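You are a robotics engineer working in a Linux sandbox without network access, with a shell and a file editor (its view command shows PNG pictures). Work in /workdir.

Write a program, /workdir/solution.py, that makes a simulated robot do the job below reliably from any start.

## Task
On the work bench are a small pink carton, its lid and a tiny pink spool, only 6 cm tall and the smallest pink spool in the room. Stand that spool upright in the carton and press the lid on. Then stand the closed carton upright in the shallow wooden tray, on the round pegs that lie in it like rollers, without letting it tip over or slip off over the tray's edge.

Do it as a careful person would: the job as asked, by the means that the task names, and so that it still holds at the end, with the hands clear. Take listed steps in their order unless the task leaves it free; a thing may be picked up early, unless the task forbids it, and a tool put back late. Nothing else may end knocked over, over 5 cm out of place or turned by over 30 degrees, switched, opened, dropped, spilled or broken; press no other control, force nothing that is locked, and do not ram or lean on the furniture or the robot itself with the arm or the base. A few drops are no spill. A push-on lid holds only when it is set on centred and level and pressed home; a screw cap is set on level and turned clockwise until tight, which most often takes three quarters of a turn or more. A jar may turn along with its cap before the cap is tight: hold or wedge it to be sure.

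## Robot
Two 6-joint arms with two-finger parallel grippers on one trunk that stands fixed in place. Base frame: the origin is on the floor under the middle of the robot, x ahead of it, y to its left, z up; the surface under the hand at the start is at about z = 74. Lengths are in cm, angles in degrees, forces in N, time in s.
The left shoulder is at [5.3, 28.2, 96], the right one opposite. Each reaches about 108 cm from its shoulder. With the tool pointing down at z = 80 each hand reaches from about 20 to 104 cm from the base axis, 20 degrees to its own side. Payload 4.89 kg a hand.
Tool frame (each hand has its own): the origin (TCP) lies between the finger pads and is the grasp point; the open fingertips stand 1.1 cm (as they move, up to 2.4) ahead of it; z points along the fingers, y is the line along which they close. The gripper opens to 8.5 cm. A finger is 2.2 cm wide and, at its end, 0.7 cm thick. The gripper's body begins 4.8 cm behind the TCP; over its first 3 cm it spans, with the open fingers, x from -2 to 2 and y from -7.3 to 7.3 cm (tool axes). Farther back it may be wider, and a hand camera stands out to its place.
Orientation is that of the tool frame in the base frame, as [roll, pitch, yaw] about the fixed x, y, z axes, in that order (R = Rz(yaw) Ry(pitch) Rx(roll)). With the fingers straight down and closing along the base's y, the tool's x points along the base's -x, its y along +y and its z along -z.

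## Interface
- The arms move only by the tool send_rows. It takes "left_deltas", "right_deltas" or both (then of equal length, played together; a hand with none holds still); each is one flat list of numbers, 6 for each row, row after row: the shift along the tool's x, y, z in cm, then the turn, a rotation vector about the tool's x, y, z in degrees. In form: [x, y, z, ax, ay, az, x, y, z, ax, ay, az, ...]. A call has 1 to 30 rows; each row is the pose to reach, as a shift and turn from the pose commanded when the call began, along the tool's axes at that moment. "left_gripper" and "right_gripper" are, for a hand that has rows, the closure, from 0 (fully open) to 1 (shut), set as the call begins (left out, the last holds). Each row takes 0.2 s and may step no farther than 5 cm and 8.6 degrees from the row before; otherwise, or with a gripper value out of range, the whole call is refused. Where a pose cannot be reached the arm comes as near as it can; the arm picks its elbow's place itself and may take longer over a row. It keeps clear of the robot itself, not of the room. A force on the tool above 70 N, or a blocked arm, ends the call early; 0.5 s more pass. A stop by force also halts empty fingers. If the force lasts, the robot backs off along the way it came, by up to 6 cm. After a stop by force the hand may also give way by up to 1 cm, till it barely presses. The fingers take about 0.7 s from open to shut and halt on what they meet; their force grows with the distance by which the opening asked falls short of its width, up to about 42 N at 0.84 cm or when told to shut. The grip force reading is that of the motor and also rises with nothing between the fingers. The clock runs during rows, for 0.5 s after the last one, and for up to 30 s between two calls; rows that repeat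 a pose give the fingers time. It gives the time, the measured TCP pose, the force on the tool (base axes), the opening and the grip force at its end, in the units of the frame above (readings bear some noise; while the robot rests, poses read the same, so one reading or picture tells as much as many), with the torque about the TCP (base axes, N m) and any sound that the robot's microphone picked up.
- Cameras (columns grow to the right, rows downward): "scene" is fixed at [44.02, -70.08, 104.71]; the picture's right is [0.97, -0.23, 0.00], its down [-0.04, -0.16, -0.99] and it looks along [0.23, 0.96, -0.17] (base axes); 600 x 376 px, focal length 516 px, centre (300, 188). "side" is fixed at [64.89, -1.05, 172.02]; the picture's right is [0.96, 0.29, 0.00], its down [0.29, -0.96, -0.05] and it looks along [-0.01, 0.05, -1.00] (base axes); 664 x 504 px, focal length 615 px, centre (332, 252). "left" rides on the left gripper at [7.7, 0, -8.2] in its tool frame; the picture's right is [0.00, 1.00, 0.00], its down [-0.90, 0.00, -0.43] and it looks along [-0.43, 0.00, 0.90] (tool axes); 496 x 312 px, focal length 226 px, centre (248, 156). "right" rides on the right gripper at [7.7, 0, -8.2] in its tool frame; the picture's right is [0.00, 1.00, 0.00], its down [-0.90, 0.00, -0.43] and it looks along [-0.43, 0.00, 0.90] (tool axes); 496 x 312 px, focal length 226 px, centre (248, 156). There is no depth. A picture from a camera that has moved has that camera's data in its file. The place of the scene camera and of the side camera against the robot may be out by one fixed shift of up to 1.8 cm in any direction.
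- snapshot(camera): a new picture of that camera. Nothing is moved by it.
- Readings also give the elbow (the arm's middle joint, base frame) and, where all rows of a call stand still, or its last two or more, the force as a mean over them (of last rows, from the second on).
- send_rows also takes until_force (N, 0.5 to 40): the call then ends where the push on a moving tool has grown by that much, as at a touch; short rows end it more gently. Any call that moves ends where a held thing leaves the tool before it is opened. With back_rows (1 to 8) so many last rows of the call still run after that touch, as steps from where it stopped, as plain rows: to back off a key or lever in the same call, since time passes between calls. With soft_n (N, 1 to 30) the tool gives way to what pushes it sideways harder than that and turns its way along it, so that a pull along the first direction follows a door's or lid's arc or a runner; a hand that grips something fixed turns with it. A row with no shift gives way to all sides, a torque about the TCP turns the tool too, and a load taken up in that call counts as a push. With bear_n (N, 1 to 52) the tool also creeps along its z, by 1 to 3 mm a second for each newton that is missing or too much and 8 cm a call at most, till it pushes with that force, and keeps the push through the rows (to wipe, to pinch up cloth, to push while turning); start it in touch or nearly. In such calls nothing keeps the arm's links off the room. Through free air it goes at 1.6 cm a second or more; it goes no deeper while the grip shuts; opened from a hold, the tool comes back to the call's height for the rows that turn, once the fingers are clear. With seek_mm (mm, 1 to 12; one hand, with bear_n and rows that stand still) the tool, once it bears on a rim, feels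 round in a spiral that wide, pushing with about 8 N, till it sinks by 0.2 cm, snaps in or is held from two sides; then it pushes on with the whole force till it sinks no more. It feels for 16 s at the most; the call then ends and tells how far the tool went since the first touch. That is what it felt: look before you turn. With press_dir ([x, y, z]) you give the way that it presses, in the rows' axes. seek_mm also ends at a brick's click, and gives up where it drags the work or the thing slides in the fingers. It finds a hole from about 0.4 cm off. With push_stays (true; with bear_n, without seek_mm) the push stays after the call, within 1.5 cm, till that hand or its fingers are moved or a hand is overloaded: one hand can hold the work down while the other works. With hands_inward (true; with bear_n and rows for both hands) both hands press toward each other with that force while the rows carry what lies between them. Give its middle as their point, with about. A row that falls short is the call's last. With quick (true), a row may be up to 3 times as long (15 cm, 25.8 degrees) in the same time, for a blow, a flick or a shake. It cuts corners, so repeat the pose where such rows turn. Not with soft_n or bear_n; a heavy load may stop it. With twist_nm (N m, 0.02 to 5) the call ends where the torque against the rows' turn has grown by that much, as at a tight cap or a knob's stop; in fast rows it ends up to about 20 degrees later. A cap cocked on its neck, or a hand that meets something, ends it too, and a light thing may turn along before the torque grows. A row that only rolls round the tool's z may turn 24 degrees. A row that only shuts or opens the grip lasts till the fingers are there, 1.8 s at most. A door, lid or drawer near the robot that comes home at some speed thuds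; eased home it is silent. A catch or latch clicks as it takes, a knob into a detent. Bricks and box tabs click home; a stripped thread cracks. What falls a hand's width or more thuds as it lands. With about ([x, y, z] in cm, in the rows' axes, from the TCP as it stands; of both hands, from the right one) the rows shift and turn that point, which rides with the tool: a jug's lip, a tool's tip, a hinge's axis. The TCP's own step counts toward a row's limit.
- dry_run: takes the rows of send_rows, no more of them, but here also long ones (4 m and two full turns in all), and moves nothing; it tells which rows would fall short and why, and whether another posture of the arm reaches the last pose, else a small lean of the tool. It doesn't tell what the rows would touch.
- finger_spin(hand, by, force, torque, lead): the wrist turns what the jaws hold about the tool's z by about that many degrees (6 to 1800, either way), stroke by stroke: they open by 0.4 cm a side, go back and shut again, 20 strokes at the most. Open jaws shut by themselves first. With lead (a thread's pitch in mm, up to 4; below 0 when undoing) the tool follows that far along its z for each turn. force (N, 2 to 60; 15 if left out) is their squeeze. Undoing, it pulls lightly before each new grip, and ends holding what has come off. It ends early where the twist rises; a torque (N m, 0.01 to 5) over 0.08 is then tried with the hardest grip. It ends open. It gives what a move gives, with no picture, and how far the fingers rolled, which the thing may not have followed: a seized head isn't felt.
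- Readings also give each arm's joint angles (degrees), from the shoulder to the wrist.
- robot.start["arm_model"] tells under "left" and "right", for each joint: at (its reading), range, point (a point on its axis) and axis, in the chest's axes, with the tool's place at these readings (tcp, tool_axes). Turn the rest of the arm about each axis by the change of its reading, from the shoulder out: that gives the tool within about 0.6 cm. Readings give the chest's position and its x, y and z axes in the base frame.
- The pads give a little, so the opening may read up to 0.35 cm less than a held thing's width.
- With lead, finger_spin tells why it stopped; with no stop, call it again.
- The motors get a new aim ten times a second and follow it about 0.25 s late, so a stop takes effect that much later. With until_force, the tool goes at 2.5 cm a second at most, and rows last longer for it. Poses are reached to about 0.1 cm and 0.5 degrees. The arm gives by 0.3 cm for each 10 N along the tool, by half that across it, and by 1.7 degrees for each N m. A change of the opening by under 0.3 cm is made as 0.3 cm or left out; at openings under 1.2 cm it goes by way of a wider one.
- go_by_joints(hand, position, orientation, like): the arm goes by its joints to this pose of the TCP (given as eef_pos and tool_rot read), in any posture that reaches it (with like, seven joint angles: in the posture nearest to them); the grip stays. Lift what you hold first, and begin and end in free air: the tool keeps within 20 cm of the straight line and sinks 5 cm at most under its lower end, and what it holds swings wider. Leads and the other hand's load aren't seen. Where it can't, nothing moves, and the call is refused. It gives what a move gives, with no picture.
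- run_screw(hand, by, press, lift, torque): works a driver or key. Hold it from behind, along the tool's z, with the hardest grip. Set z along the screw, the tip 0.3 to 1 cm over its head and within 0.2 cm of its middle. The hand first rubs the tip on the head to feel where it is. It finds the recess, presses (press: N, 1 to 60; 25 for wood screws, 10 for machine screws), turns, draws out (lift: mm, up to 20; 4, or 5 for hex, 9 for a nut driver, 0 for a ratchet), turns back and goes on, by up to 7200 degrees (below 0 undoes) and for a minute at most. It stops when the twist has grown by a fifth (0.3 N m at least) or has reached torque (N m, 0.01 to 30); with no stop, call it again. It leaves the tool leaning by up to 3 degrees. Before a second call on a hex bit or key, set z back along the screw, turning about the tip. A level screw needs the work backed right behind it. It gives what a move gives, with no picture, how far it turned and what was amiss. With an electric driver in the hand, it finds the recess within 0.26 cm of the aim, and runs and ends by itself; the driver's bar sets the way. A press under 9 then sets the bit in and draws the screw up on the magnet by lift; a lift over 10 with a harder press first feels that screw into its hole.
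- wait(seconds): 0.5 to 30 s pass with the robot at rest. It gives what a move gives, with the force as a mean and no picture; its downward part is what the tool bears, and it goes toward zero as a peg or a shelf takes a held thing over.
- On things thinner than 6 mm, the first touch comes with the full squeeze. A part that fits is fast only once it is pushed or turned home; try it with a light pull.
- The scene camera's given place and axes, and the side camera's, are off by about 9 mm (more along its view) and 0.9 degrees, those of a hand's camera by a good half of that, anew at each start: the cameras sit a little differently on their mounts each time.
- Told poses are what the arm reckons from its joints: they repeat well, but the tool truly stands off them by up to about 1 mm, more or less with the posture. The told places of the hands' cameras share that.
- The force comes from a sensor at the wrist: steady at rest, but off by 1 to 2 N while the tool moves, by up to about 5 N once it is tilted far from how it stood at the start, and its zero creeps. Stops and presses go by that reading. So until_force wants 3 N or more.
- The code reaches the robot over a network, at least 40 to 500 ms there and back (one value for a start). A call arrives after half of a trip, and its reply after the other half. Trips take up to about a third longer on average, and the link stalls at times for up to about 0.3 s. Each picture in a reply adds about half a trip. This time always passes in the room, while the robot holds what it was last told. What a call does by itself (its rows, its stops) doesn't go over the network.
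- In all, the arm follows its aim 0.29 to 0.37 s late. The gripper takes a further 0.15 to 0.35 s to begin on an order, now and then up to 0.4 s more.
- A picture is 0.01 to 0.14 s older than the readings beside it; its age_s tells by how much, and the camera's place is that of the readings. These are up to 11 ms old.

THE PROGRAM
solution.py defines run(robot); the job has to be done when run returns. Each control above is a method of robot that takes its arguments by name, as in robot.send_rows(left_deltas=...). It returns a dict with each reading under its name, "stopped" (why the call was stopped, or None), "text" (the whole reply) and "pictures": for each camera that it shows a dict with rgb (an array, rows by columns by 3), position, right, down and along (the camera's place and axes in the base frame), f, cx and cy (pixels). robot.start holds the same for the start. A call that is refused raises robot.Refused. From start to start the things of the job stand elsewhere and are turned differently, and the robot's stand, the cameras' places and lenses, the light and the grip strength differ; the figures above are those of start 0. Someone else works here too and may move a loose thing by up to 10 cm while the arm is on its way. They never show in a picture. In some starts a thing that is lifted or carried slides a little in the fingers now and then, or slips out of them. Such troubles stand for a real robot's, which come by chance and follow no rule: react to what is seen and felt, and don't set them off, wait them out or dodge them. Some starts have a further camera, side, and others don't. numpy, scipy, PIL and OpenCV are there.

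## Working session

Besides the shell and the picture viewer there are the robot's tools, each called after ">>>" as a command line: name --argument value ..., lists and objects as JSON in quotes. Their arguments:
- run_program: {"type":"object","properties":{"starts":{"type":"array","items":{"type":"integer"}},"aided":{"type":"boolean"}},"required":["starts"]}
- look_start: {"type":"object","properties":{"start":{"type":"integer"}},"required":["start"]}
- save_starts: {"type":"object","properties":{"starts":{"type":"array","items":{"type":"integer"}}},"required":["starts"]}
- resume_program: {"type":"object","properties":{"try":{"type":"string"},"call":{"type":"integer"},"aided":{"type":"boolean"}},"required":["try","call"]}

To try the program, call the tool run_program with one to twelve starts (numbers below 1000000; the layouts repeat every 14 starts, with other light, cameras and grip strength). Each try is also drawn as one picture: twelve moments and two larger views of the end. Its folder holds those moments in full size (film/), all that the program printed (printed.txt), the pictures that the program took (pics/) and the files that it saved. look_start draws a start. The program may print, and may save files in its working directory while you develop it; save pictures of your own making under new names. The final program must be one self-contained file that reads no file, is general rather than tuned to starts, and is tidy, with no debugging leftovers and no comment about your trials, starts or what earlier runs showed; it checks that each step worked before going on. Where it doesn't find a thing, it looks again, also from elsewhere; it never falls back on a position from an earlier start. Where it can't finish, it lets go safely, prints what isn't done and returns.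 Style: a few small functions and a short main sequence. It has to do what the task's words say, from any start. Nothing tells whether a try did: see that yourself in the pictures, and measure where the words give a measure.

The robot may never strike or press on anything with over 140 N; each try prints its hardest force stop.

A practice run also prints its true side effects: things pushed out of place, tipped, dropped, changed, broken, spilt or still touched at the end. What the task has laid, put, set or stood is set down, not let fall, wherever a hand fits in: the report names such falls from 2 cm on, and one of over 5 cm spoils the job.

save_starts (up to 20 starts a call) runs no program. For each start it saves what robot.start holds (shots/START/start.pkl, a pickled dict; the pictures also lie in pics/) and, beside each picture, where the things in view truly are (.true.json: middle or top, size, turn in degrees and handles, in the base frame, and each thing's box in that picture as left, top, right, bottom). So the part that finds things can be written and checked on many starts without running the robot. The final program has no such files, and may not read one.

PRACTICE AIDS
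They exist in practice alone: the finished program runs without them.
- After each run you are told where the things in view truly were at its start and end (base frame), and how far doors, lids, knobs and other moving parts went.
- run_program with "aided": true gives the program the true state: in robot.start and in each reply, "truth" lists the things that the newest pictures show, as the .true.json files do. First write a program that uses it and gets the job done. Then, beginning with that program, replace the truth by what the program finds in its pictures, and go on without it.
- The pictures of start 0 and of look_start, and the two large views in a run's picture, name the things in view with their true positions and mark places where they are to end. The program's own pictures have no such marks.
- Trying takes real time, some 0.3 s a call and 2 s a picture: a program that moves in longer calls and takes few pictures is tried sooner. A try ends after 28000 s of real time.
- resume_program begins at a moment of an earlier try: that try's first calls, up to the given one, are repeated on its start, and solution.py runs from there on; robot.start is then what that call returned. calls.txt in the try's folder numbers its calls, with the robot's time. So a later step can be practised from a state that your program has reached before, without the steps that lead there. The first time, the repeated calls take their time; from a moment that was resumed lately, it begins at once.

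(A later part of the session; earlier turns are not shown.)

View /workdir/runs/016_start29/film.png

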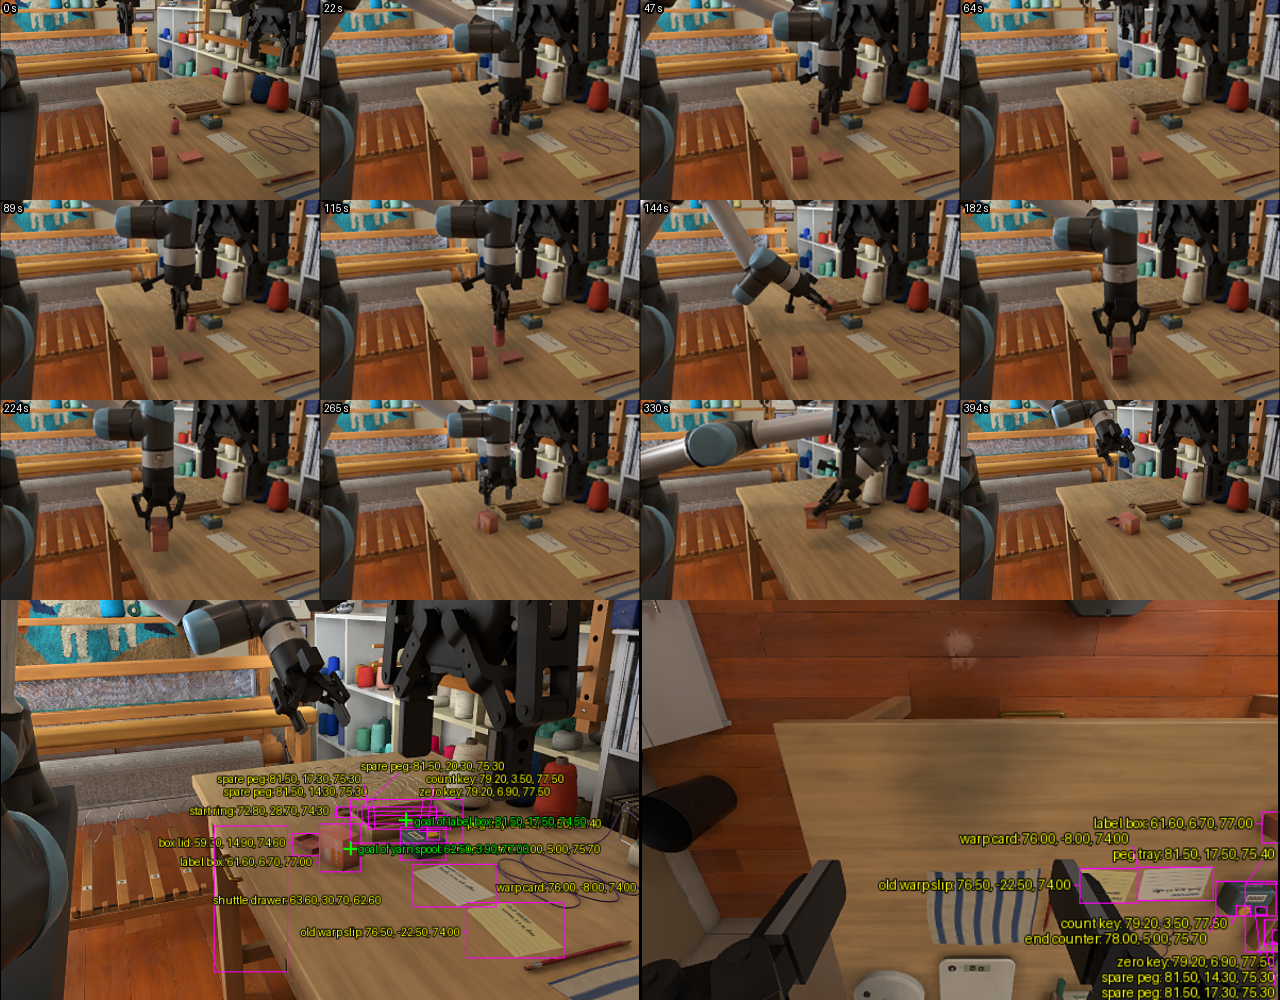

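```bash
cd /workdir; cat -n dev/main.py | sed -n 1,380p
```

```text
     1	"""Stand the pink spool in the pink carton, press the lid on, and stand the carton on the tray's pegs.
     2	
     3	The left hand does the job and its camera does the looking. Poses are 4x4 matrices in the base
     4	frame; lengths are in cm, angles in degrees. A thing's origin is the middle of its underside and
     5	its x runs along its long side.
     6	"""
     7	from contextlib import suppress
     8	from copy import copy
     9	from itertools import product
    10	
    11	import cv2
    12	import numpy as np
    13	from numpy.linalg import inv, norm
    14	from scipy.ndimage import distance_transform_edt, uniform_filter1d
    15	from scipy.signal import find_peaks
    16	from scipy.spatial.transform import Rotation
    17	
    18	
    19	class Mishap(Exception):
    20	    """Something went wrong that a fresh look and another go may mend."""
    21	
    22	
    23	# ---------------------------------------------------------------- geometry
    24	
    25	def frame(shift=(0, 0, 0), turn=(0, 0, 0)):
    26	    pose = np.eye(4)
    27	    pose[:3, :3] = Rotation.from_rotvec(turn, degrees=True).as_matrix()
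    28	    pose[:3, 3] = shift
    29	    return pose
    30	
    31	
    32	def up(height):
    33	    return frame((0, 0, height))
    34	
    35	
    36	def spin(angle):
    37	    return frame(turn=(0, 0, angle))
    38	
    39	
    40	def turn_of(pose):
    41	    return Rotation.from_matrix(pose[:3, :3]).as_rotvec(degrees=True)
    42	
    43	
    44	def yaw_of(pose):
    45	    return np.degrees(np.arctan2(-pose[0, 1], pose[1, 1]))
    46	
    47	
    48	def upright(pose):
    49	    return pose[2, 2] > .9
    50	
    51	
    52	def apart(a, b):
    53	    return norm(a[:2, 3] - b[:2, 3])
    54	
    55	
    56	def carry(pose, points):
    57	    """Points given in a pose (or in each of many), in the frame that the pose is given in."""
    58	    return points @ np.swapaxes(pose[..., :3, :3], -1, -2) + pose[..., None, :3, 3]
    59	
    60	
    61	def box(length, width, low, high):
    62	    return np.array(list(product((-length / 2, length / 2), (-width / 2, width / 2), (low, high))))
    63	
    64	
    65	def rings(*profile):
    66	    angles = np.radians(np.arange(0, 360, 20))
    67	    return np.array([(radius * np.cos(a), radius * np.sin(a), height) for radius, height in profile for a in angles])
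    68	
    69	
    70	# ---------------------------------------------------------------- the things and the hand
    71	
    72	class Shape:
    73	    """A thing's size and convex parts, the heights over the bench that it may rest at and the ways it may topple."""
    74	
    75	    def __init__(self, name, size, parts, heights=(0,), falls=(), symmetry=180):
    76	        self.name, self.size, self.parts, self.symmetry = name, np.array(size), parts, symmetry
    77	        lies = [frame(turn=turn) for turn in ((0, 0, 0), *falls)]
    78	        self.rests = [up(height - carry(lie, np.vstack(parts))[:, 2].min()) @ lie for height in heights for lie in lies]
    79	
    80	    def gap(self, pose, points):
    81	        """How near the points come to the thing at this pose."""
    82	        return (abs(carry(inv(pose @ up(self.size[2] / 2)), points)) - self.size / 2).max(1).min()
    83	
    84	
    85	CARTON_FLOOR, LID_SEAT, RIM, PEG_TOP = .4, 5.8, 6.8, 2
    86	SPOOL = Shape('spool', (2.8, 2.8, 5.7), [rings((.65, 0), (1.4, .3), (1.6, .9), (1.6, 4.6), (1.3, 5.3), (.65, 5.7))],
    87	              falls=[(0, 90, 0)], symmetry=30)
    88	LID = Shape('lid', (6.5, 4.5, 1.2), [box(6.5, 4.5, 0, 1.2)], heights=(0, (LID_SEAT + RIM) / 2, LID_SEAT, RIM))
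    89	LID_TOP = Shape('top of the lid', LID.size, [box(6.5, 4.5, 1.19, 1.2)])
    90	CARTON = Shape('carton', (6, 4, RIM), [box(6, 4, 0, RIM)])
    91	CLOSED = Shape('closed carton', (6.5, 4.5, 7), [box(6, 4, 0, RIM), box(6.5, 4.5, LID_SEAT, 7)], heights=(0, PEG_TOP),
    92	               falls=[(87.5, 0, 0), (-87.5, 0, 0), (0, 87.5, 0), (0, -87.5, 0)])
    93	TRAY = Shape('tray', (19.8, 9.8, 2.8), [box(19.8, 9.8, 0, 2.8)])
    94	
    95	DOWN = frame(turn=(0, 180, 0))
    96	OPEN, REACH, HEADROOM = 8.5, 89, 8.5
    97	PARKING = (45, -50, 110)
    98	LOOKOUTS = [(60, 24, 108), (60, 2, 108), (60, -20, 108), (48, -14, 106), (48, 18, 106), (66, 46, 108), (80, 18, 108),
    99	            (74, -5, 106)]
   100	
   101	
   102	def tip_reach(width):
   103	    """How far the fingertips stand ahead of the TCP at this opening."""
   104	    return np.interp(width, (0, 2.6, 4.7, 6.4, 8.5), (2.37, 2.36, 2.14, 1.79, 1.09))
   105	
   106	
   107	def fingers(width):
   108	    """Convex pieces of the two fingers in the tool frame: pads, then links."""
   109	    tip, inner = tip_reach(width), width / 2
   110	    pad = ((inner, tip), (inner + .8, tip), (inner + 1.5, tip - 1.5), (inner, tip - 3.9), (inner + 1.5, tip - 3.9))
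   111	    link = ((inner + .5, tip - 3.5), (inner + 2.3, tip - 3.5), (6.5, -6), (1, -6))
   112	    return [np.array([(x, side * y, z) for x in (-half, half) for y, z in outline])
   113	            for half, outline in ((1.15, pad), (1.4, link)) for side in (-1, 1)]
   114	
   115	
   116	def hand_underside(width):
   117	    """Points under the fingertips, the links and the camera of a hand that is about to grip this width."""
   118	    tip = tip_reach(width)
   119	    slabs = ((-1.1, 1.1, width / 2 + 2.5, tip), (-2, 2, 7.3, tip - 3.5), (-6, 10, 4, -8))
   120	    return np.array([(x, y, z) for back, front, half, z in slabs
   121	                     for x in np.linspace(back, front, 7) for y in np.linspace(-half, half, 9)])
   122	
   123	
   124	def grips(shape, pose, depths, tilts):
   125	    """Tool poses from above that pinch a thing with the fingertips so deep under its top, and the width they hold."""
   126	    for turn, depth, tilt in product(range(0, 360, min(shape.symmetry, 90)), depths, tilts):
   127	        width = shape.size[0 if turn % 180 else 1]
   128	        pinch = pose @ up(shape.size[2] - depth + .5) @ spin(turn) @ frame(turn=(0, tilt, 0)) @ DOWN
   129	        if abs(pinch[2, 1]) < .1 and pinch[2, 2] < -.6:
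   130	            yield pinch @ up(.5 - tip_reach(width)), width
   131	
   132	
   133	# ---------------------------------------------------------------- seeing
   134	
   135	def colour_ratios(rgb):
   136	    logs = np.log(rgb.astype('f4') + 4)
   137	    return logs[..., :2] - logs[..., 1:]
   138	
   139	
   140	def sample(image, uv):
   141	    """The image's values at a row or a grid of points; 0 outside it."""
   142	    grid = uv.reshape(len(uv), -1, 2).astype('f4')
   143	    return cv2.remap(image, grid, None, cv2.INTER_LINEAR).reshape(uv.shape[:-1] + image.shape[2:])
   144	
   145	
   146	class View:
   147	    """A picture of the hand's camera, with maps of what is pink, what is dark and what the fingers leave free."""
   148	
   149	    def __init__(self, picture, tool, width, wood, mount):
   150	        self.tool, self.mount = tool, mount
   151	        self.focal, self.centre = picture['f'], np.array([picture['cx'], picture['cy']]) - .5
   152	        self.told = frame(picture['position'])
   153	        self.told[:3, :3] = np.column_stack([picture['right'], picture['down'], picture['along']])
   154	        self.colour = cv2.GaussianBlur(picture['rgb'].astype('f4'), (0, 0), .8)
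   155	        self.grey = self.colour.mean(2) + 1
   156	        self.tint = colour_ratios(self.colour) - wood
   157	        red, green = cv2.split(self.tint)
   158	        self.pink = np.clip(np.minimum.reduce([red / .16, (red - 2 * green) / .6, 1 - green / .2]), 0, 1)
   159	        self.dark = 2 * np.log(np.median(self.grey) / self.grey)
   160	        self.free = 1 - self.cover(fingers(width), tool)
   161	
   162	    def project(self, points):
   163	        local = carry(inv(self.told @ self.mount), points)
   164	        return self.centre + self.focal * local[..., :2] / np.maximum(local[..., 2:], .5)
   165	
   166	    def lift(self, uv, height):
   167	        """The points at this height that show at these pixels."""
   168	        camera = self.told @ self.mount
   169	        rays = np.column_stack([(uv - self.centre) / self.focal, np.ones(len(uv))]) @ camera[:3, :3].T
   170	        return camera[:3, 3] + rays * (height - camera[2, 3]) / np.minimum(rays[:, 2:], -.1)
   171	
   172	    def cover(self, parts, pose):
   173	        """A map of the pixels that these convex bodies cover."""
   174	        image = np.zeros_like(self.grey)
   175	        for part in parts:
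   176	            cv2.fillConvexPoly(image, cv2.convexHull(np.round(self.project(carry(pose, part))).astype('i4')), 1)
   177	        return image
   178	
   179	    def past(self, shape, pose):
   180	        """The same view, without the part that this thing hides."""
   181	        view = copy(self)
   182	        view.free = self.free * (1 - cv2.dilate(self.cover(shape.parts, pose), np.ones((7, 7))))
   183	        return view
   184	
   185	
   186	def match(view, shape, poses):
   187	    """For each pose: how well pink fills the shape's outline and stops there, and how much of it is in view."""
   188	    uv = view.project(carry(poses, np.vstack(shape.parts))).astype('f4')
   189	    corners = np.stack([uv[np.arange(len(uv)), (uv @ ray).argmax(1)] for ray in rings((1, 0))[:, :2].astype('f4')], 1)
   190	    sides = np.roll(corners, -1, 1) - corners
   191	    outline = np.concatenate([corners + part * sides for part in (.15, .5, .85)], 1)
   192	    length = np.tile(norm(sides, axis=2), 3)
   193	    middle = (outline * length[..., None]).sum(1, keepdims=True) / length.sum(1)[:, None, None]
   194	    loops = [middle + scale * (outline - middle) for scale in (.6, .9, 1.1, 1.25)]
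   195	    weight = length * sample(view.free, loops[1]) * sample(view.free, loops[2])
   196	    pink = np.clip(3 * view.pink - 1, 0, 1)
   197	    gain = sum(share * sample(pink, loop) for share, loop in zip((.4, .6, -.5, -.5), loops))
   198	    return (gain * weight).sum(1) / (weight.sum(1) + 1e-6), weight.sum(1) / length.sum(1)
   199	
   200	
   201	def guesses(view, shape, rest):
   202	    """Poses like `rest`, but shifted and turned on the level, that put the shape where the view is pink."""
   203	    solid = cv2.erode((view.pink * view.free > .5).astype('u1'), np.ones((4, 4)))
   204	    middle = (rest @ up(shape.size[2] / 2))[:3, 3]
   205	    spots = np.unique(np.round(2 * view.lift(np.argwhere(solid)[:, ::-1], middle[2])[:, :2]), axis=0) / 2
   206	    spots = spots[(spots[:, 0] > 35) & (norm(spots, axis=1) < 105)]
   207	    yaws = [0] if shape is SPOOL and upright(rest) else range(0, 180, 15)
   208	    poses = np.tile([spin(yaw) @ frame(middle * (-1, -1, 0)) @ rest for yaw in yaws], (len(spots), 1, 1, 1))
   209	    poses[:, :, :2, 3] += spots[:, None]
   210	    return poses.reshape(-1, 4, 4)
   211	
   212	
   213	def search(views, shape, rest, shunned=()):
   214	    """How well a pink shape that rests in this way can agree with all the views, and the pose in which it does."""
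   215	    poses = np.concatenate([guesses(view, shape, rest) for view in views[-2:]])
   216	    for spot in shunned:
   217	        poses = poses[norm(poses[:, :2, 3] - spot[:2, 3], axis=1) > 3]
   218	    found = [(0, rest)]
   219	    for start in range(0, len(poses), 4000):
   220	        chunk = poses[start:start + 4000]
   221	        scores, shares = np.array([match(view, shape, chunk) for view in views]).swapaxes(0, 1)
   222	        weights = np.clip(2 * shares - 1, 0, 1)
   223	        total = (scores * weights).sum(0) / np.maximum(weights.sum(0), min(len(views), 2) * .8)
   224	        found.append((total.max(), chunk[total.argmax()]))
   225	    return best(found)
   226	
   227	
   228	def best(found):
   229	    return max(found, key=lambda scored: scored[0])
   230	
   231	
   232	def edges(view, shape, pose, reach):
   233	    """Points of the shape's outline, with their normals, the edge found near each and its strength."""
   234	    points, normals = [], []
   235	    for part in shape.parts:
   236	        uv = view.project(carry(pose, part))
   237	        hull = cv2.convexHull(uv.astype('f4'), returnPoints=False).ravel()
   238	        for a, b in zip(hull, np.roll(hull, -1)):
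   239	            side = uv[b] - uv[a]
   240	            count = int(np.ceil(min(norm(side), 300) / 3))
   241	            points += [part[a] + (part[b] - part[a]) * (i + .5) / count for i in range(count)]
   242	            normals += [side[::-1] * (1, -1) / norm(side)] * count
   243	    points, normals = np.array(points), np.array(normals)
   244	    uv = view.project(carry(pose, points))
   245	    outside = view.free * (1 - view.cover(shape.parts, pose))
   246	    keep = (sample(outside, uv + 2.5 * normals) > .99) & (sample(view.free, uv - 2.5 * normals) > .99)
   247	    steps = np.arange(-reach - 2, reach + 2.1, .5)
   248	    across = uv[:, None] + steps[:, None] * normals[:, None]
   249	    pink, colour = sample(view.pink, across), sample(view.colour, across)
   250	    contrast = norm(colour[:, 1:-5] - colour[:, 5:-1], axis=2)
   251	    before, peak, after = contrast[:, :-2], contrast[:, 1:-1], contrast[:, 2:]
   252	    beyond = 0 if shape is LID_TOP else pink[:, 8:]
   253	    fall = np.clip(pink[:, :-8] - beyond, 0, 1) * (peak >= before) * (peak >= after)
   254	    offsets = steps[4:-4] + np.clip(.25 * (after - before) / np.maximum(2 * peak - before - after, 1e-3), -.5, .5)
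   255	    chosen = np.arange(len(uv)), (fall * peak ** .5 * np.exp(-.5 * (steps[4:-4] / reach) ** 2)).argmax(1)
   256	    found = uv + offsets[chosen][:, None] * normals
   257	    strength = np.clip(3 * fall[chosen] - .3, 0, 1) * np.clip(peak[chosen] / 20, .2, 1)
   258	    return points[keep], normals[keep], found[keep], strength[keep]
   259	
   260	
   261	def fit(views, shape, guess, slack, about=None, mount_slack=(0,) * 6):
   262	    """Lay the shape's outline on the edges in the views. Gives the share of it that lies on an edge, and the pose.
   263	
   264	    slack is how far the pose may stray from the guess (shift and turn, in the frame `about`). mount_slack is the
   265	    same for the camera on its mount, which the views share and which is corrected in place.
   266	    """
   267	    scale, mount = np.r_[slack, mount_slack], views[0].mount.copy()
   268	    about, loose = frame(guess[:3, 3]) if about is None else about, np.flatnonzero(scale)
   269	
   270	    def settle(x):
   271	        step = np.zeros(12)
   272	        step[loose] = x * scale[loose]
   273	        views[0].mount[:] = mount @ frame(step[6:9], step[9:])
   274	        return about @ frame(step[:3], step[3:6]) @ inv(about) @ guess
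   275	
   276	    def misses(x):
   277	        pose = settle(x)
   278	        return np.concatenate([((view.project(carry(pose, points)) - found) * normals).sum(1)
   279	                               for view, (points, normals, found, _) in zip(views, seen)])
   280	
   281	    x = np.zeros(len(loose))
   282	    for reach in (12, 8, 5, 3, 2.5, 2.5):
   283	        seen = [edges(view, shape, settle(x), reach) for view in views]
   284	        strength = np.concatenate([found[3] for found in seen])
   285	        for _ in range(3):
   286	            miss = misses(x)
   287	            slope = np.column_stack([(misses(x + 1e-3 * unit) - miss) / 1e-3 for unit in np.eye(len(x))])
   288	            weighted = slope.T * strength / (1 + (3 * miss / reach) ** 2)
   289	            x -= np.linalg.solve(weighted @ slope + np.eye(len(x)), weighted @ miss + x)
   290	    on_edge = (abs(misses(x)) < (2.2 if shape is SPOOL else 1.3)) & (strength > .1)
   291	    return on_edge.sum() / max(len(on_edge), 20), settle(x)
   292	
   293	
   294	def thing_in(view, shape, guess, bench):
   295	    """A thing's exact pose in a close view, at the guess or resting elsewhere, or None."""
   296	    if shape is TRAY:
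   297	        return tray_in(view, bench)
   298	    slack = (1, 1, .1, 0, 0, 10)
   299	    found = [(.7, None), fit([view], shape, guess, slack)]
   300	    for rest in shape.rests:
   301	        if best(found)[0] < .85:
   302	            found.append(fit([view], shape, search([view], shape, up(bench) @ rest)[1], slack))
   303	    pose = best(found)[1]
   304	    if pose is not None:
   305	        pose[2, 3] = min((bench + rest[2, 3] for rest in shape.rests), key=lambda height: abs(height - pose[2, 3]))
   306	    return pose
   307	
   308	
   309	def held_in(view, shape, guess):
   310	    """The pose of a thing between the fingers, at the guess or slid or swung from there, or None."""
   311	    pads, slack = view.tool @ up(1.8), (.1, .1, .1, .3, 1.5, 1)
   312	    found = [(.5, None), fit([view], shape, guess, slack, pads)]
   313	    if best(found)[0] < .75:
   314	        shifts, swings = np.arange(-1.5, 1.6, .25), range(-30, 31, 5)
   315	        slides = np.array([frame((x, 0, z), (0, swing, 0)) for x, z, swing in product(shifts, shifts, swings)])
   316	        poses = pads @ slides @ inv(pads) @ guess
   317	        share, pose = fit([view], shape, poses[match(view, shape, poses)[0].argmax()], slack, pads)
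   318	        found.append((share - .1, pose))
   319	    return best(found)[1]
   320	
   321	
   322	def pegs_in(view, tray):
   323	    """How plainly red-brown pegs show along the tray, and where they lie across it, from its middle line."""
   324	    across = np.arange(-4.8, 4.81, .1)
   325	    uv = view.project(carry(tray, np.array([[(x, y, PEG_TOP - .5) for y in across] for x in np.arange(-7, 7.1, .5)])))
   326	    brown = np.clip(view.tint.min(2), 0, .2) * view.grey / np.median(view.grey)
   327	    profile = sample(brown * view.free, uv).sum(0) / (sample(view.free, uv).sum(0) + 1)
   328	    pegs = find_peaks(uniform_filter1d(profile, 9, mode='nearest'), prominence=.01, distance=14, width=(7, 22))[1]
   329	    return pegs['prominences'].sum(), across[0] + .1 * (pegs['left_ips'] + pegs['right_ips']) / 2
   330	
   331	
   332	def tray_in(view, bench):
   333	    """The pose of the dark oblong of the tray's size in which pegs show most plainly, or None."""
   334	    found = [(.1, None)]
   335	    for level in (.3, .5, .7, .9):
   336	        dark = (view.dark * view.free > level).astype('u1')
   337	        for contour in cv2.findContours(dark, cv2.RETR_LIST, cv2.CHAIN_APPROX_SIMPLE)[0]:
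   338	            middle, (a, b), angle = cv2.minAreaRect(view.lift(contour[:, 0], bench + 1.6)[:, :2].astype('f4'))
   339	            if np.allclose((max(a, b), min(a, b)), TRAY.size[:2], rtol=.17):
   340	                tray = frame((*middle, bench)) @ spin(angle + 90 * (a < b))
   341	                found.append((pegs_in(view, tray)[0], tray))
   342	    return best(found)[1]
   343	
   344	
   345	def spool_stands_in(carton, view):
   346	    """Whether the dark core of an upright spool shows in its ring of yarn inside the carton."""
   347	    spots = np.array([[(x, y, CARTON_FLOOR + SPOOL.size[2])] for x in np.arange(-1.3, 1.31, .1)
   348	                      for y in np.arange(-.5, .51, .1)])
   349	    core, yarn = (sample(view.colour[..., 0], view.project(carry(carton, spots + rings(ring))))
   350	                  for ring in ((.2, 0), (1.05, -.2)))
   351	    return ((np.percentile(yarn, 20, axis=1) + 10) / (core.mean(1) + 10)).max() > 1.8
   352	
   353	
   354	def bare_spot(view, bench):
   355	    """The place near the arm with the widest stretch of bare wood round it."""
   356	    grid = np.array([[(x, y, bench) for y in np.arange(-20, 30, .5)] for x in np.arange(40, 82, .5)])
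   357	    bare = (norm(view.tint, axis=2) < .15) * (view.dark < .9) * view.free
   358	    room = distance_transform_edt(np.pad(sample(bare, view.project(grid)) > .5, 1))[1:-1, 1:-1]
   359	    return frame(grid[np.unravel_index(room.argmax(), room.shape)])
   360	
   361	
   362	# ---------------------------------------------------------------- moving
   363	
   364	class Hand:
   365	    """One arm and its gripper."""
   366	
   367	    def __init__(self, robot, side):
   368	        self.robot, self.side, self.reply = robot, side, robot.start
   369	        self.shoulder = np.array(robot.start['arm_model'][side]['point'][0][:2])
   370	        self.home = spin(-25 * np.sign(self.shoulder[1])) @ DOWN
   371	
   372	    @property
   373	    def pose(self):
   374	        pose = frame(self.reply[f'{self.side}_eef_pos'])
   375	        pose[:3, :3] = Rotation.from_euler('xyz', self.reply[f'{self.side}_tool_rot'], degrees=True).as_matrix()
   376	        return pose
   377	
   378	    @property
   379	    def height(self):
   380	        return self.pose[2, 3]
```

```bash
cd /workdir; cat -n dev/main.py | sed -n 380,800p
```

```text
   380	        return self.pose[2, 3]
   381	
   382	    @property
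   383	    def width(self):
   384	        return self.reply[f'{self.side}_gripper_width']
   385	
   386	    def bearing(self, pose):
   387	        x, y = pose[:2, 3] - self.shoulder
   388	        return np.degrees(np.arctan2(y, x))
   389	
   390	    def overreach(self, pose):
   391	        """How far a tool at this pose would draw the wrist beyond its easy reach."""
   392	        return max(0, norm((pose @ up(-22))[:2, 3] - self.shoulder) - REACH)
   393	
   394	    def strain(self, pose):
   395	        """How awkward a pose is for the arm: a twisted wrist a little, the end of its range or reach a lot."""
   396	        twist = abs(yaw_of(spin(-self.bearing(pose) / 2) @ pose))
   397	        return twist / 90 + max(0, twist - 135) + 2 * self.overreach(pose)
   398	
   399	    def send(self, rows, **options):
   400	        self.reply = self.robot.send_rows(**{f'{self.side}_deltas': np.ravel(rows).tolist()}, **options)
   401	        return self.reply['stopped']
   402	
   403	    def rows(self, goal, step):
   404	        """A straight way to the goal, turning the way round that the wrist allows."""
   405	        start = self.pose
   406	        a, b = (np.r_[pose[:3, 3], turn_of(pose @ inv(self.home))] for pose in (start, goal))
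   407	        count = int(np.ceil(max(norm(b[:3] - a[:3]) / step, norm(b[3:] - a[3:]) / 8, 1)))
   408	        way = [inv(start) @ frame(*np.split(a + (b - a) * (i + 1) / count, 2)) @ self.home for i in range(count)]
   409	        return [np.r_[pose[:3, 3], turn_of(pose)] for pose in way]
   410	
   411	    def move(self, goal, within=.5, step=4):
   412	        for _ in range(4):
   413	            if self.send(self.rows(goal, step)[:30]):
   414	                raise Mishap(f'a move was stopped: {self.reply["stopped"]}')
   415	            miss = inv(goal) @ self.pose
   416	            if norm(miss[:3, 3]) < within and norm(turn_of(miss)) < 8 * within:
   417	                return
   418	        if norm(miss[:3, 3]) > .5:
   419	            raise Mishap('a pose is out of reach')
   420	
   421	    def lower(self, height, force=4, step=.5):
   422	        """Go straight down to this height or to a touch; True if it was a touch."""
   423	        depth = self.height - height
   424	        return bool(self.send(self.rows(up(-depth) @ self.pose, max(step, depth / 29)), until_force=force))
   425	
   426	    def rise(self, height):
   427	        if self.height < height - .3:
   428	            self.move(up(height - self.height) @ self.pose, step=2)
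   429	
   430	    def grip(self, opening):
   431	        self.send(np.zeros(6), **{f'{self.side}_gripper': float(np.clip(1 - opening / OPEN, 0, 1))})
   432	
   433	
   434	class Job:
   435	    """The robot and what it has learnt about the bench and the things on it."""
   436	
   437	    def __init__(self, robot):
   438	        self.robot, self.hand = robot, Hand(robot, 'left')
   439	        self.bench, self.mount, self.wood = 74, np.eye(4), None
   440	        self.places, self.held, self.in_hand = {}, None, None
   441	
   442	    @property
   443	    def clear_height(self):
   444	        """The height at which the hand and its load pass over everything."""
   445	        return self.bench + HEADROOM + (tip_reach(0) if self.held is None else max(2.4, norm(self.in_hand[:3, 3])))
   446	
   447	    def travel(self, goal):
   448	        """Go to a pose in free air: at a clear height at least, and no farther out than the arm reaches easily."""
   449	        inward = spin(self.hand.bearing(goal))[:3, 0] * -self.hand.overreach(goal)
   450	        self.hand.rise(self.clear_height)
   451	        self.hand.move(frame(inward) @ up(max(0, self.clear_height - goal[2, 3])) @ goal)
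   452	
   453	    def look(self, place=None):
   454	        """A picture from this place, or from where the hand is. It also tells how a held thing sits in the fingers."""
   455	        if place is not None:
   456	            self.travel(place)
   457	        picture = self.robot.snapshot(camera='left')['pictures']['left']
   458	        if self.wood is None:
   459	            self.wood = np.median(colour_ratios(picture['rgb'][60:180]), axis=(0, 1))
   460	        view = View(picture, self.hand.pose, self.hand.width, self.wood, self.mount)
   461	        if self.held is None:
   462	            return view
   463	        pose = held_in(view, self.held, view.tool @ self.in_hand) if self.hand.width > 1 else None
   464	        if pose is None:
   465	            raise Mishap(f'the {self.held.name} is not held as it should be')
   466	        self.in_hand = inv(view.tool) @ pose
   467	        return view.past(self.held, pose)
   468	
   469	    def survey(self, shape, shunned=()):
   470	        """Look over the bench from one place after another until something like the shape shows."""
   471	        views = []
   472	        for place in LOOKOUTS:
   473	            views.append(self.look(frame(place) @ DOWN))
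   474	            if shape is TRAY:
   475	                pose = tray_in(views[-1], self.bench)
   476	            else:
   477	                rests = shape.rests[:2] if len(views) > 2 else []
   478	                pose = best([(.45, None)] + [search(views, shape, up(self.bench) @ rest, shunned) for rest in rests])[1]
   479	            if pose is not None:
   480	                return pose
   481	        raise Mishap(f'the {shape.name} is nowhere to be seen')
   482	
   483	    def locate(self, shape, turn=0):
   484	        """Find a thing and measure it from close above, with the hand so turned to it. Gives its pose and the view."""
   485	        shunned, guess = [], self.places.get(shape)
   486	        for _ in range(8):
   487	            fresh = guess is None
   488	            guess = self.survey(shape, shunned) if fresh else guess
   489	            above = frame((*(guess @ up(shape.size[2] / 2))[:2, 3], self.bench + 13.5)) @ spin(yaw_of(guess) + turn)
   490	            stands = [above @ spin(half) @ frame((5.5, 0, 0)) @ DOWN for half in (0, 180)]
   491	            view = self.look(min(stands, key=self.hand.strain))
   492	            pose = thing_in(view, shape, guess, self.bench)
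   493	            if pose is not None and apart(pose, guess) < 1.5:
   494	                self.places[shape] = pose
   495	                return pose, view
   496	            self.places.pop(shape, None)
   497	            if fresh and pose is None:
   498	                shunned.append(guess)
   499	            guess = pose
   500	        raise Mishap(f'the {shape.name} cannot be made out')
   501	
   502	    def trouble(self, shape, tool, width):
   503	        """What speaks against handling a thing from this pose: strain, a long turn, a wide grip, too little room."""
   504	        points = carry(tool, hand_underside(width))
   505	        gaps = [other.gap(pose, points) for other, pose in self.places.items() if other is not shape]
   506	        crowding = max(0, .8 - min(gaps, default=1)) + 3 * max(0, self.bench + .1 - points[:, 2].min())
   507	        turning = norm(turn_of(inv(self.hand.pose) @ tool))
   508	        return self.hand.strain(tool) + turning / 60 + 2 * (width - shape.size[1]) + 10 * crowding
   509	
   510	    def take(self, shape, depths, tilts=(0,)):
   511	        """Come down on a thing that has just been located, grip it and lift it."""
   512	        hand, pose = self.hand, self.places[shape]
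   513	        tool, width = min(grips(shape, pose, depths, tilts), key=lambda grip: self.trouble(shape, *grip))
   514	        hand.move(up(hand.height - tool[2, 3]) @ tool, within=.1)
   515	        hand.grip(width + 2)
   516	        if hand.lower(tool[2, 3]):
   517	            raise Mishap(f'the fingers met something on the way to the {shape.name}')
   518	        hand.grip(0)
   519	        if abs(hand.width - width) > .4:
   520	            raise Mishap(f'the fingers missed the {shape.name}')
   521	        self.held, self.in_hand = shape, inv(hand.pose) @ pose
   522	        hand.rise(tool[2, 3] + 4)
   523	        self.look()
   524	
   525	    def tool_for(self, pose, any_turn=False):
   526	        """The handiest tool pose that brings the held thing to this pose, or to one that looks the same."""
   527	        turns = range(0, 360, 30 if any_turn else self.held.symmetry)
   528	        tools = [pose @ spin(turn) @ inv(self.in_hand) for turn in turns]
   529	        return min(tools, key=lambda tool: self.trouble(self.held, tool, self.hand.width))
   530	
   531	    def release(self, play=1.5):
   532	        """Open by this much, take the hand up and open it fully."""
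   533	        self.held = None
   534	        self.hand.grip(self.hand.width + play)
   535	        self.hand.rise(self.bench + 14)
   536	        self.hand.grip(OPEN)
   537	
   538	    def put(self, tool):
   539	        """Set the held thing down, by feel, at this tool pose."""
   540	        self.hand.move(up(2) @ tool, within=.1)
   541	        if not self.hand.lower(tool[2, 3] - 1, force=3, step=.2) or self.hand.height > tool[2, 3] + .6:
   542	            raise Mishap(f'the {self.held.name} does not come to rest where it should')
   543	        self.places[self.held] = tool @ self.in_hand
   544	        self.release()
   545	
   546	    def fetch(self, shape):
   547	        """Locate a thing. If it has toppled or is out of easy reach, first stand it on a bare spot."""
   548	        pose, view = self.locate(shape)
   549	        if upright(pose) and not self.hand.overreach(pose):
   550	            return pose, view
   551	        spot = bare_spot(self.look(frame(LOOKOUTS[1]) @ DOWN), self.bench)
   552	        self.locate(shape)
   553	        self.take(shape, depths=(2.5, .6), tilts=(-25, 25) if upright(pose) else (-45, 45))
   554	        self.travel(self.tool_for(spot, any_turn=True))
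   555	        self.look()
   556	        self.put(self.tool_for(spot, any_turn=True))
   557	        return self.locate(shape)
   558	
   559	    def recover(self):
   560	        """Put back what is still held, and take the hand clear."""
   561	        with suppress(Mishap, self.robot.Refused):
   562	            if self.held is not None:
   563	                self.hand.grip(0)
   564	            if self.held is not None and self.hand.width > 1:
   565	                self.travel(self.places[self.held] @ inv(self.in_hand))
   566	        with suppress(Mishap, self.robot.Refused):
   567	            if self.held is not None and self.hand.width > 1:
   568	                self.hand.lower(self.bench, force=3, step=.3)
   569	            self.release()
   570	
   571	
   572	# ---------------------------------------------------------------- the steps
   573	
   574	def calibrate(job):
   575	    """Learn the bench's height and how the camera really sits, by seeing the lid from all sides and touching it."""
   576	    hand, slack, mount_slack = job.hand, (1, 1, 0, 0, 0, 5), (.5, .5, .5, .4, .4, .4)
   577	    Hand(job.robot, 'right').move(frame(PARKING) @ DOWN)
   578	    job.mount[:] = np.eye(4)
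   579	    lid = job.fetch(LID)[0]
   580	    centre = frame(lid[:3, 3]) @ spin(hand.bearing(lid))
   581	    stands = ((0, 0, 24), (-90, 9, 14), (-90, 0, 11), (0, 0, 11), (90, 0, 11), (90, 9, 14), (155, 5, 11))
   582	    views = [job.look(centre @ frame((-back, 0, height)) @ spin(turn) @ DOWN) for turn, back, height in stands]
   583	    for count in (1, 3, 7, 7):
   584	        share, lid = fit(views[:count], LID_TOP, lid, slack, mount_slack=mount_slack)
   585	    if share < .7:
   586	        raise Mishap('the views of the lid do not agree')
   587	    job.travel(centre @ DOWN)
   588	    hand.grip(0)
   589	    hand.move(centre @ up(6) @ DOWN)
   590	    touched = hand.lower(job.bench + 2, force=3, step=.2)
   591	    bench = hand.height - tip_reach(0) - LID.size[2] - .05
   592	    job.release()
   593	    lid = fit(views, LID_TOP, up(bench - lid[2, 3]) @ lid, slack, mount_slack=mount_slack)[1]
   594	    if not touched or fit([job.look()], LID, lid, slack)[0] < .7:
   595	        raise Mishap('the lid was not where the fingers felt for it')
   596	    job.bench, job.places = bench, {LID: lid}
   597	
   598	
   599	def stand_spool(job):
   600	    """Take the spool by its top and set it in the middle of the carton. Only the thin fingertips fit in there."""
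   601	    hand = job.hand
   602	    if spool_stands_in(*job.fetch(CARTON)):
   603	        return
   604	    job.fetch(SPOOL)
   605	    job.take(SPOOL, depths=(.8,))
   606	    carton = job.locate(CARTON, turn=90)[0]
   607	    hand.move(job.tool_for(carton @ up(RIM + .7)), within=.08)
   608	    hand.lower(job.bench + RIM - .5 + tip_reach(hand.width), force=3)
   609	    if (hand.pose @ job.in_hand)[2, 3] > job.bench + CARTON_FLOOR + 1.8:
   610	        raise Mishap('the spool caught on the carton')
   611	    job.release(play=.6)
   612	    del job.places[SPOOL]
   613	    if not spool_stands_in(*job.locate(CARTON, turn=90)):
   614	        raise Mishap('the spool does not stand in the carton')
   615	
   616	
   617	def seat_lid(job):
   618	    """Lower the held lid on the carton, a little to each side in turn, until it slips over the rim."""
   619	    nudges = [(0, 0), (0, 0), (.12, 0), (-.12, 0), (0, .12), (0, -.12), *product((.15, -.15), repeat=2)]
   620	    for nudge in nudges:
   621	        carton = job.locate(CARTON, turn=yaw_of(job.in_hand))[0]
   622	        seated = job.tool_for(carton @ up(LID_SEAT)) @ frame((*nudge, 0))
   623	        job.hand.move(up(1.6) @ seated, within=.04)
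   624	        job.hand.lower(seated[2, 3] - .4, step=.2)
   625	        if job.hand.height < seated[2, 3] + .4:
   626	            return carton
   627	    raise Mishap('the lid does not go on')
   628	
   629	
   630	def close_carton(job):
   631	    """Set the lid on, centred and level, and press it home with the shut fingers."""
   632	    hand = job.hand
   633	    if hand.overreach(job.places.get(CARTON, hand.pose)):
   634	        job.fetch(CARTON)
   635	    job.fetch(LID)
   636	    job.take(LID, depths=(.95,))
   637	    carton = seat_lid(job)
   638	    hand.lower(hand.height - 1, force=12, step=.2)
   639	    job.places[LID] = carton @ up(LID_SEAT)
   640	    job.release()
   641	    hand.grip(0)
   642	    top = job.bench + CLOSED.size[2] + tip_reach(0)
   643	    hand.move(frame((*carton[:2, 3], top + 1.2)) @ spin(yaw_of(hand.pose)) @ DOWN, within=.2)
   644	    if not hand.lower(top - 2.8, force=30, step=.3) or abs(hand.height - top) > .3:
   645	        raise Mishap('the lid is not home')
   646	    job.release()
   647	    job.places = {CLOSED: carton}
   648	
   649	
   650	def spot_on_pegs(job, tray, pegs):
   651	    """The place in easy reach where the carton, long side across the pegs, is safest from tipping and from the edge."""
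   652	    def margin(across):
   653	        under = pegs[abs(pegs - across) < CARTON.size[0] / 2 - .2]
   654	        support = min(across - under.min(), under.max() - across) if len(under) else -1
   655	        return min(support, (TRAY.size[1] - CARTON.size[0]) / 2 - abs(across) + .5)
   656	
   657	    across = max(np.arange(-1.6, 1.61, .05), key=margin)
   658	    if margin(across) < .5:
   659	        raise Mishap('no two pegs are seen that would bear the carton')
   660	    spots = [tray @ frame((along, across, PEG_TOP)) @ spin(90) for along in sorted(range(-5, 6), key=abs)]
   661	    return min(spots, key=lambda spot: job.hand.overreach(frame((1, 0, 0)) @ spot))
   662	
   663	
   664	def stand_carton(job):
   665	    """Carry the closed carton to the tray and set it down across two pegs."""
   666	    job.places[TRAY] = job.survey(TRAY)
   667	    job.fetch(CLOSED)
   668	    job.take(CLOSED, depths=(2.6,))
   669	    tray, view = job.locate(TRAY, turn=90)
   670	    spot = spot_on_pegs(job, tray, pegs_in(view, tray)[1])
   671	    job.put(job.tool_for(spot))
   672	    carton = job.locate(CLOSED)[0]
   673	    if not upright(carton) or norm(carton[:3, 3] - spot[:3, 3]) > .8:
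   674	        raise Mishap('the carton does not stand where it was set')
   675	
   676	
   677	def attempt(job, step, tries=4):
   678	    for _ in range(tries):
   679	        try:
   680	            step(job)
   681	            return True
   682	        except (Mishap, job.robot.Refused) as mishap:
   683	            print(f'{step.__name__}: {mishap}')
   684	            job.recover()
   685	    return False
   686	
   687	
   688	def run(robot):
   689	    job = Job(robot)
   690	    steps = [(calibrate, 'measure the bench'), (stand_spool, 'stand the spool in the carton'),
   691	             (close_carton, 'press the lid on'), (stand_carton, 'stand the carton on the pegs')]
   692	    while steps and attempt(job, steps[0][0]):
   693	        steps.pop(0)
   694	    with suppress(Mishap, robot.Refused):
   695	        job.hand.rise(job.bench + 25)
   696	    print('Not done: ' + ', '.join(task for _, task in steps) if steps else 'Done.')
```

```bash
cd /workdir; cat dev/mk.sh; cat dev/debug.py; cat dev/faults.py; cat dev/lg.py; ls runs | tail -30
```

```text
#!/bin/bash
# usage: mk.sh ["faults" ...]
cd /workdir
cat dev/main.py dev/debug.py > solution.py
if [ $# -gt 0 ]; then cat dev/faults.py >> solution.py; printf '\n\nFAULTS = [' >> solution.py; for f in "$@"; do printf '"%s", ' "$f" >> solution.py; done; echo ']' >> solution.py; fi


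_notes = open('notes.txt', 'w', buffering=1)
_log = []


def note(*a):
    import builtins
    builtins.print(*[np.round(np.float64(x), 2).tolist() if isinstance(x, (np.ndarray, float, np.floating)) else x for x in a], file=_notes)


def _brief(p):
    return None if p is None else np.r_[p[:3, 3], yaw_of(p), p[2, 2]]


def _wrap(owner, name, after):
    old = owner[name] if isinstance(owner, dict) else getattr(owner, name)

    def new(*a, **k):
        r = old(*a, **k)
        after(r, *a, **k)
        return r
    new.__name__ = name
    owner.__setitem__(name, new) if isinstance(owner, dict) else setattr(owner, name, new)


_run, _job, _G = run, [], globals()
_wrap(Job, '__init__', lambda r, job, robot: _job.append(job))


def _view(r, v, picture, tool, width, wood, mount):
    job = _job[0]
    _log.append(dict(pic=picture, tool=tool, width=width, wood=wood, mount=mount.copy(), held=job.held and job.held.name, in_hand=job.in_hand, bench=job.bench))
    note('-- look', len(_log) - 1, 't', job.hand.reply['time'], _brief(tool))


_wrap(View, '__init__', _view)
_wrap(_G, 'fit', lambda r, views, shape, guess, *a, **k: note('   fit', shape.name, len(views), r[0], _brief(r[1]), *([views[0].mount[:3, 3], turn_of(views[0].mount)] if len(views) > 6 else [])))
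_wrap(_G, 'held_in', lambda r, v, shape, g: note('held', shape.name, *([None] if r is None else [(inv(v.tool) @ r - inv(v.tool) @ g)[:3, 3], turn_of(inv(v.tool) @ r @ inv(g) @ v.tool)])))
_wrap(_G, 'search', lambda r, views, shape, *a: note('   search', shape.name, len(views), r[0], _brief(r[1])))
_wrap(_G, 'thing_in', lambda r, v, shape, *a: note('thing', shape.name, _brief(r)))
_wrap(_G, 'pegs_in', lambda r, v, tray: note('pegs', r[0], r[1], _brief(tray)))
_wrap(_G, 'spool_stands_in', lambda r, *a: note('core', r))
_wrap(_G, 'bare_spot', lambda r, *a: note('bare', _brief(r)))
_wrap(Hand, 'lower', lambda r, hand, height, force=4, **k: note('lower', force, 'to', height, r, hand.height, 'w', hand.width, hand.reply['stopped']))
_wrap(Job, 'take', lambda r, job, shape, *a, **k: note('took', shape.name, job.hand.width, _brief(job.hand.pose)))


def run(robot):
    import pickle, traceback, builtins
    _G['print'] = lambda *a, **k: (builtins.print(*a, **k), note('##', *a))
    try:
        _run(robot)
    except Exception:
        print(traceback.format_exc())
    finally:
        pickle.dump(_log, open('log.pkl', 'wb'))


def _once(key, seen=set()):
    fresh = key not in seen
    seen.add(key)
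    return fresh


def _drop(job):
    note('## FAULT drop', job.held.name, _brief(job.hand.pose))
    job.hand.grip(OPEN)
    job.hand.grip(0)


def _inject(fault):
    kind, _, name = fault.partition(':')
    shape = {'spool': SPOOL, 'lid': LID, 'closed': CLOSED, 'carton': CARTON}[name]
    take, travel, lower, fetch, real_grips = Job.take, Job.travel, Hand.lower, Job.fetch, grips
    if kind in ('drop', 'tumble'):
        def new_travel(job, goal):
            if job.held is shape and _once(fault):
                job.hand.rise(job.clear_height)
                mid = job.hand.pose
                mid[:2, 3] = (mid[:2, 3] + goal[:2, 3]) / 2 if kind == 'drop' else (66, 4)
                job.hand.move(mid @ frame(turn=(0, -50 if kind == 'tumble' else 0, 0)))
                _drop(job)
            travel(job, goal)
        Job.travel = new_travel
    if kind == 'late':
        def new_lower(hand, *a, **k):
            if _job[0].held is shape and _once(fault):
                hand.move(frame((.4, .3, 2)) @ hand.pose)
                _drop(_job[0])
            return lower(hand, *a, **k)
        Hand.lower = new_lower
    if kind == 'slide':
        def new_take(job, s, *a, **k):
            if s is shape and _once(fault):
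                off = up(1.8) @ frame((.45, 0, -.25), (0, -9, 0)) @ up(-1.8)
                _G['grips'] = lambda *g: [(t @ off, w) for t, w in real_grips(*g)]
                look = job.look
                job.look = lambda: None
                take(job, s, *a, **k)
                del job.look
                _G['grips'] = real_grips
                note('## FAULT slide, true in hand', job.in_hand[:3, 3])
                job.in_hand = off @ job.in_hand
                return
            take(job, s, *a, **k)
        Job.take = new_take
    if kind == 'far':
        def new_fetch(job, s):
            if s is shape and _once(fault):
                _G['REACH'] = norm(job.locate(s)[0][:2, 3] - job.hand.shoulder) - 3
                try:
                    return fetch(job, s)
                finally:
                    _G['REACH'] = 89
            return fetch(job, s)
        Job.fetch = new_fetch
        _wrap(_G, 'bare_spot', lambda *a: None)
        _wrap(Job, 'take', lambda *a, **k: _G.__setitem__('REACH', 89))


_plain_run = run


def run(robot):
    import os
    faults = dict(f.split('=') for f in FAULTS).get(os.getcwd().split('start')[-1], '')
    print('FAULTS', faults)
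    for fault in faults.split():
        _inject(fault)
    _plain_run(robot)
from common import *
import main,builtins
from main import *
main.note=lambda *a: None
def logs(run,final=True):
    L=pickle.load(open(glob.glob(f'/workdir/runs/{run}*/log.pkl')[0],'rb'));mount=L[-1]['mount'].copy();V=[]
    for e in L:
        v=View(e['pic'],e['tool'],e['width'],e['wood'],mount if final else e['mount']);v.rgb=e['pic']['rgb'];v.e=e;V.append(v)
    return V
def draw(v,shape,pose,z=3,r=None,reach=3):
    im=cv2.resize(v.rgb,None,fx=z,fy=z,interpolation=cv2.INTER_CUBIC)
    P,N,F,S=edges(v,shape,pose,reach)
    uv=v.project(carry(pose,P))
    for a,b,s in zip(uv,F,S):
        cv2.circle(im,tuple(np.round((a+.5)*z-.5).astype(int).tolist()),1,(0,255,0),-1)
        if s>.2: cv2.circle(im,tuple(np.round((b+.5)*z-.5).astype(int).tolist()),1,(255,255,0),-1)
    if r:
        c=np.round(v.project(carry(pose,np.vstack(shape.parts))).mean(0)*z).astype(int);im=np.pad(im,((r*z,)*2,(r*z,)*2,(0,0)))[max(c[1],0):max(c[1],0)+2*r*z,max(c[0],0):max(c[0],0)+2*r*z]
    return im
np.set_printoptions(precision=2,suppress=True,linewidth=200)
012_start21
012_start22
012_start23
012_start24
012_start25
012_start26
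012_start27
012_start28
013_start29
013_start30
013_start31
013_start32
013_start33
013_start34
013_start35
013_start36
013_start37
013_start38
013_start39
013_start40
014_start31
014_start32
014_start37
015_start30
015_start32
015_start36
016_start29
016_start30
016_start33
016_start34
```

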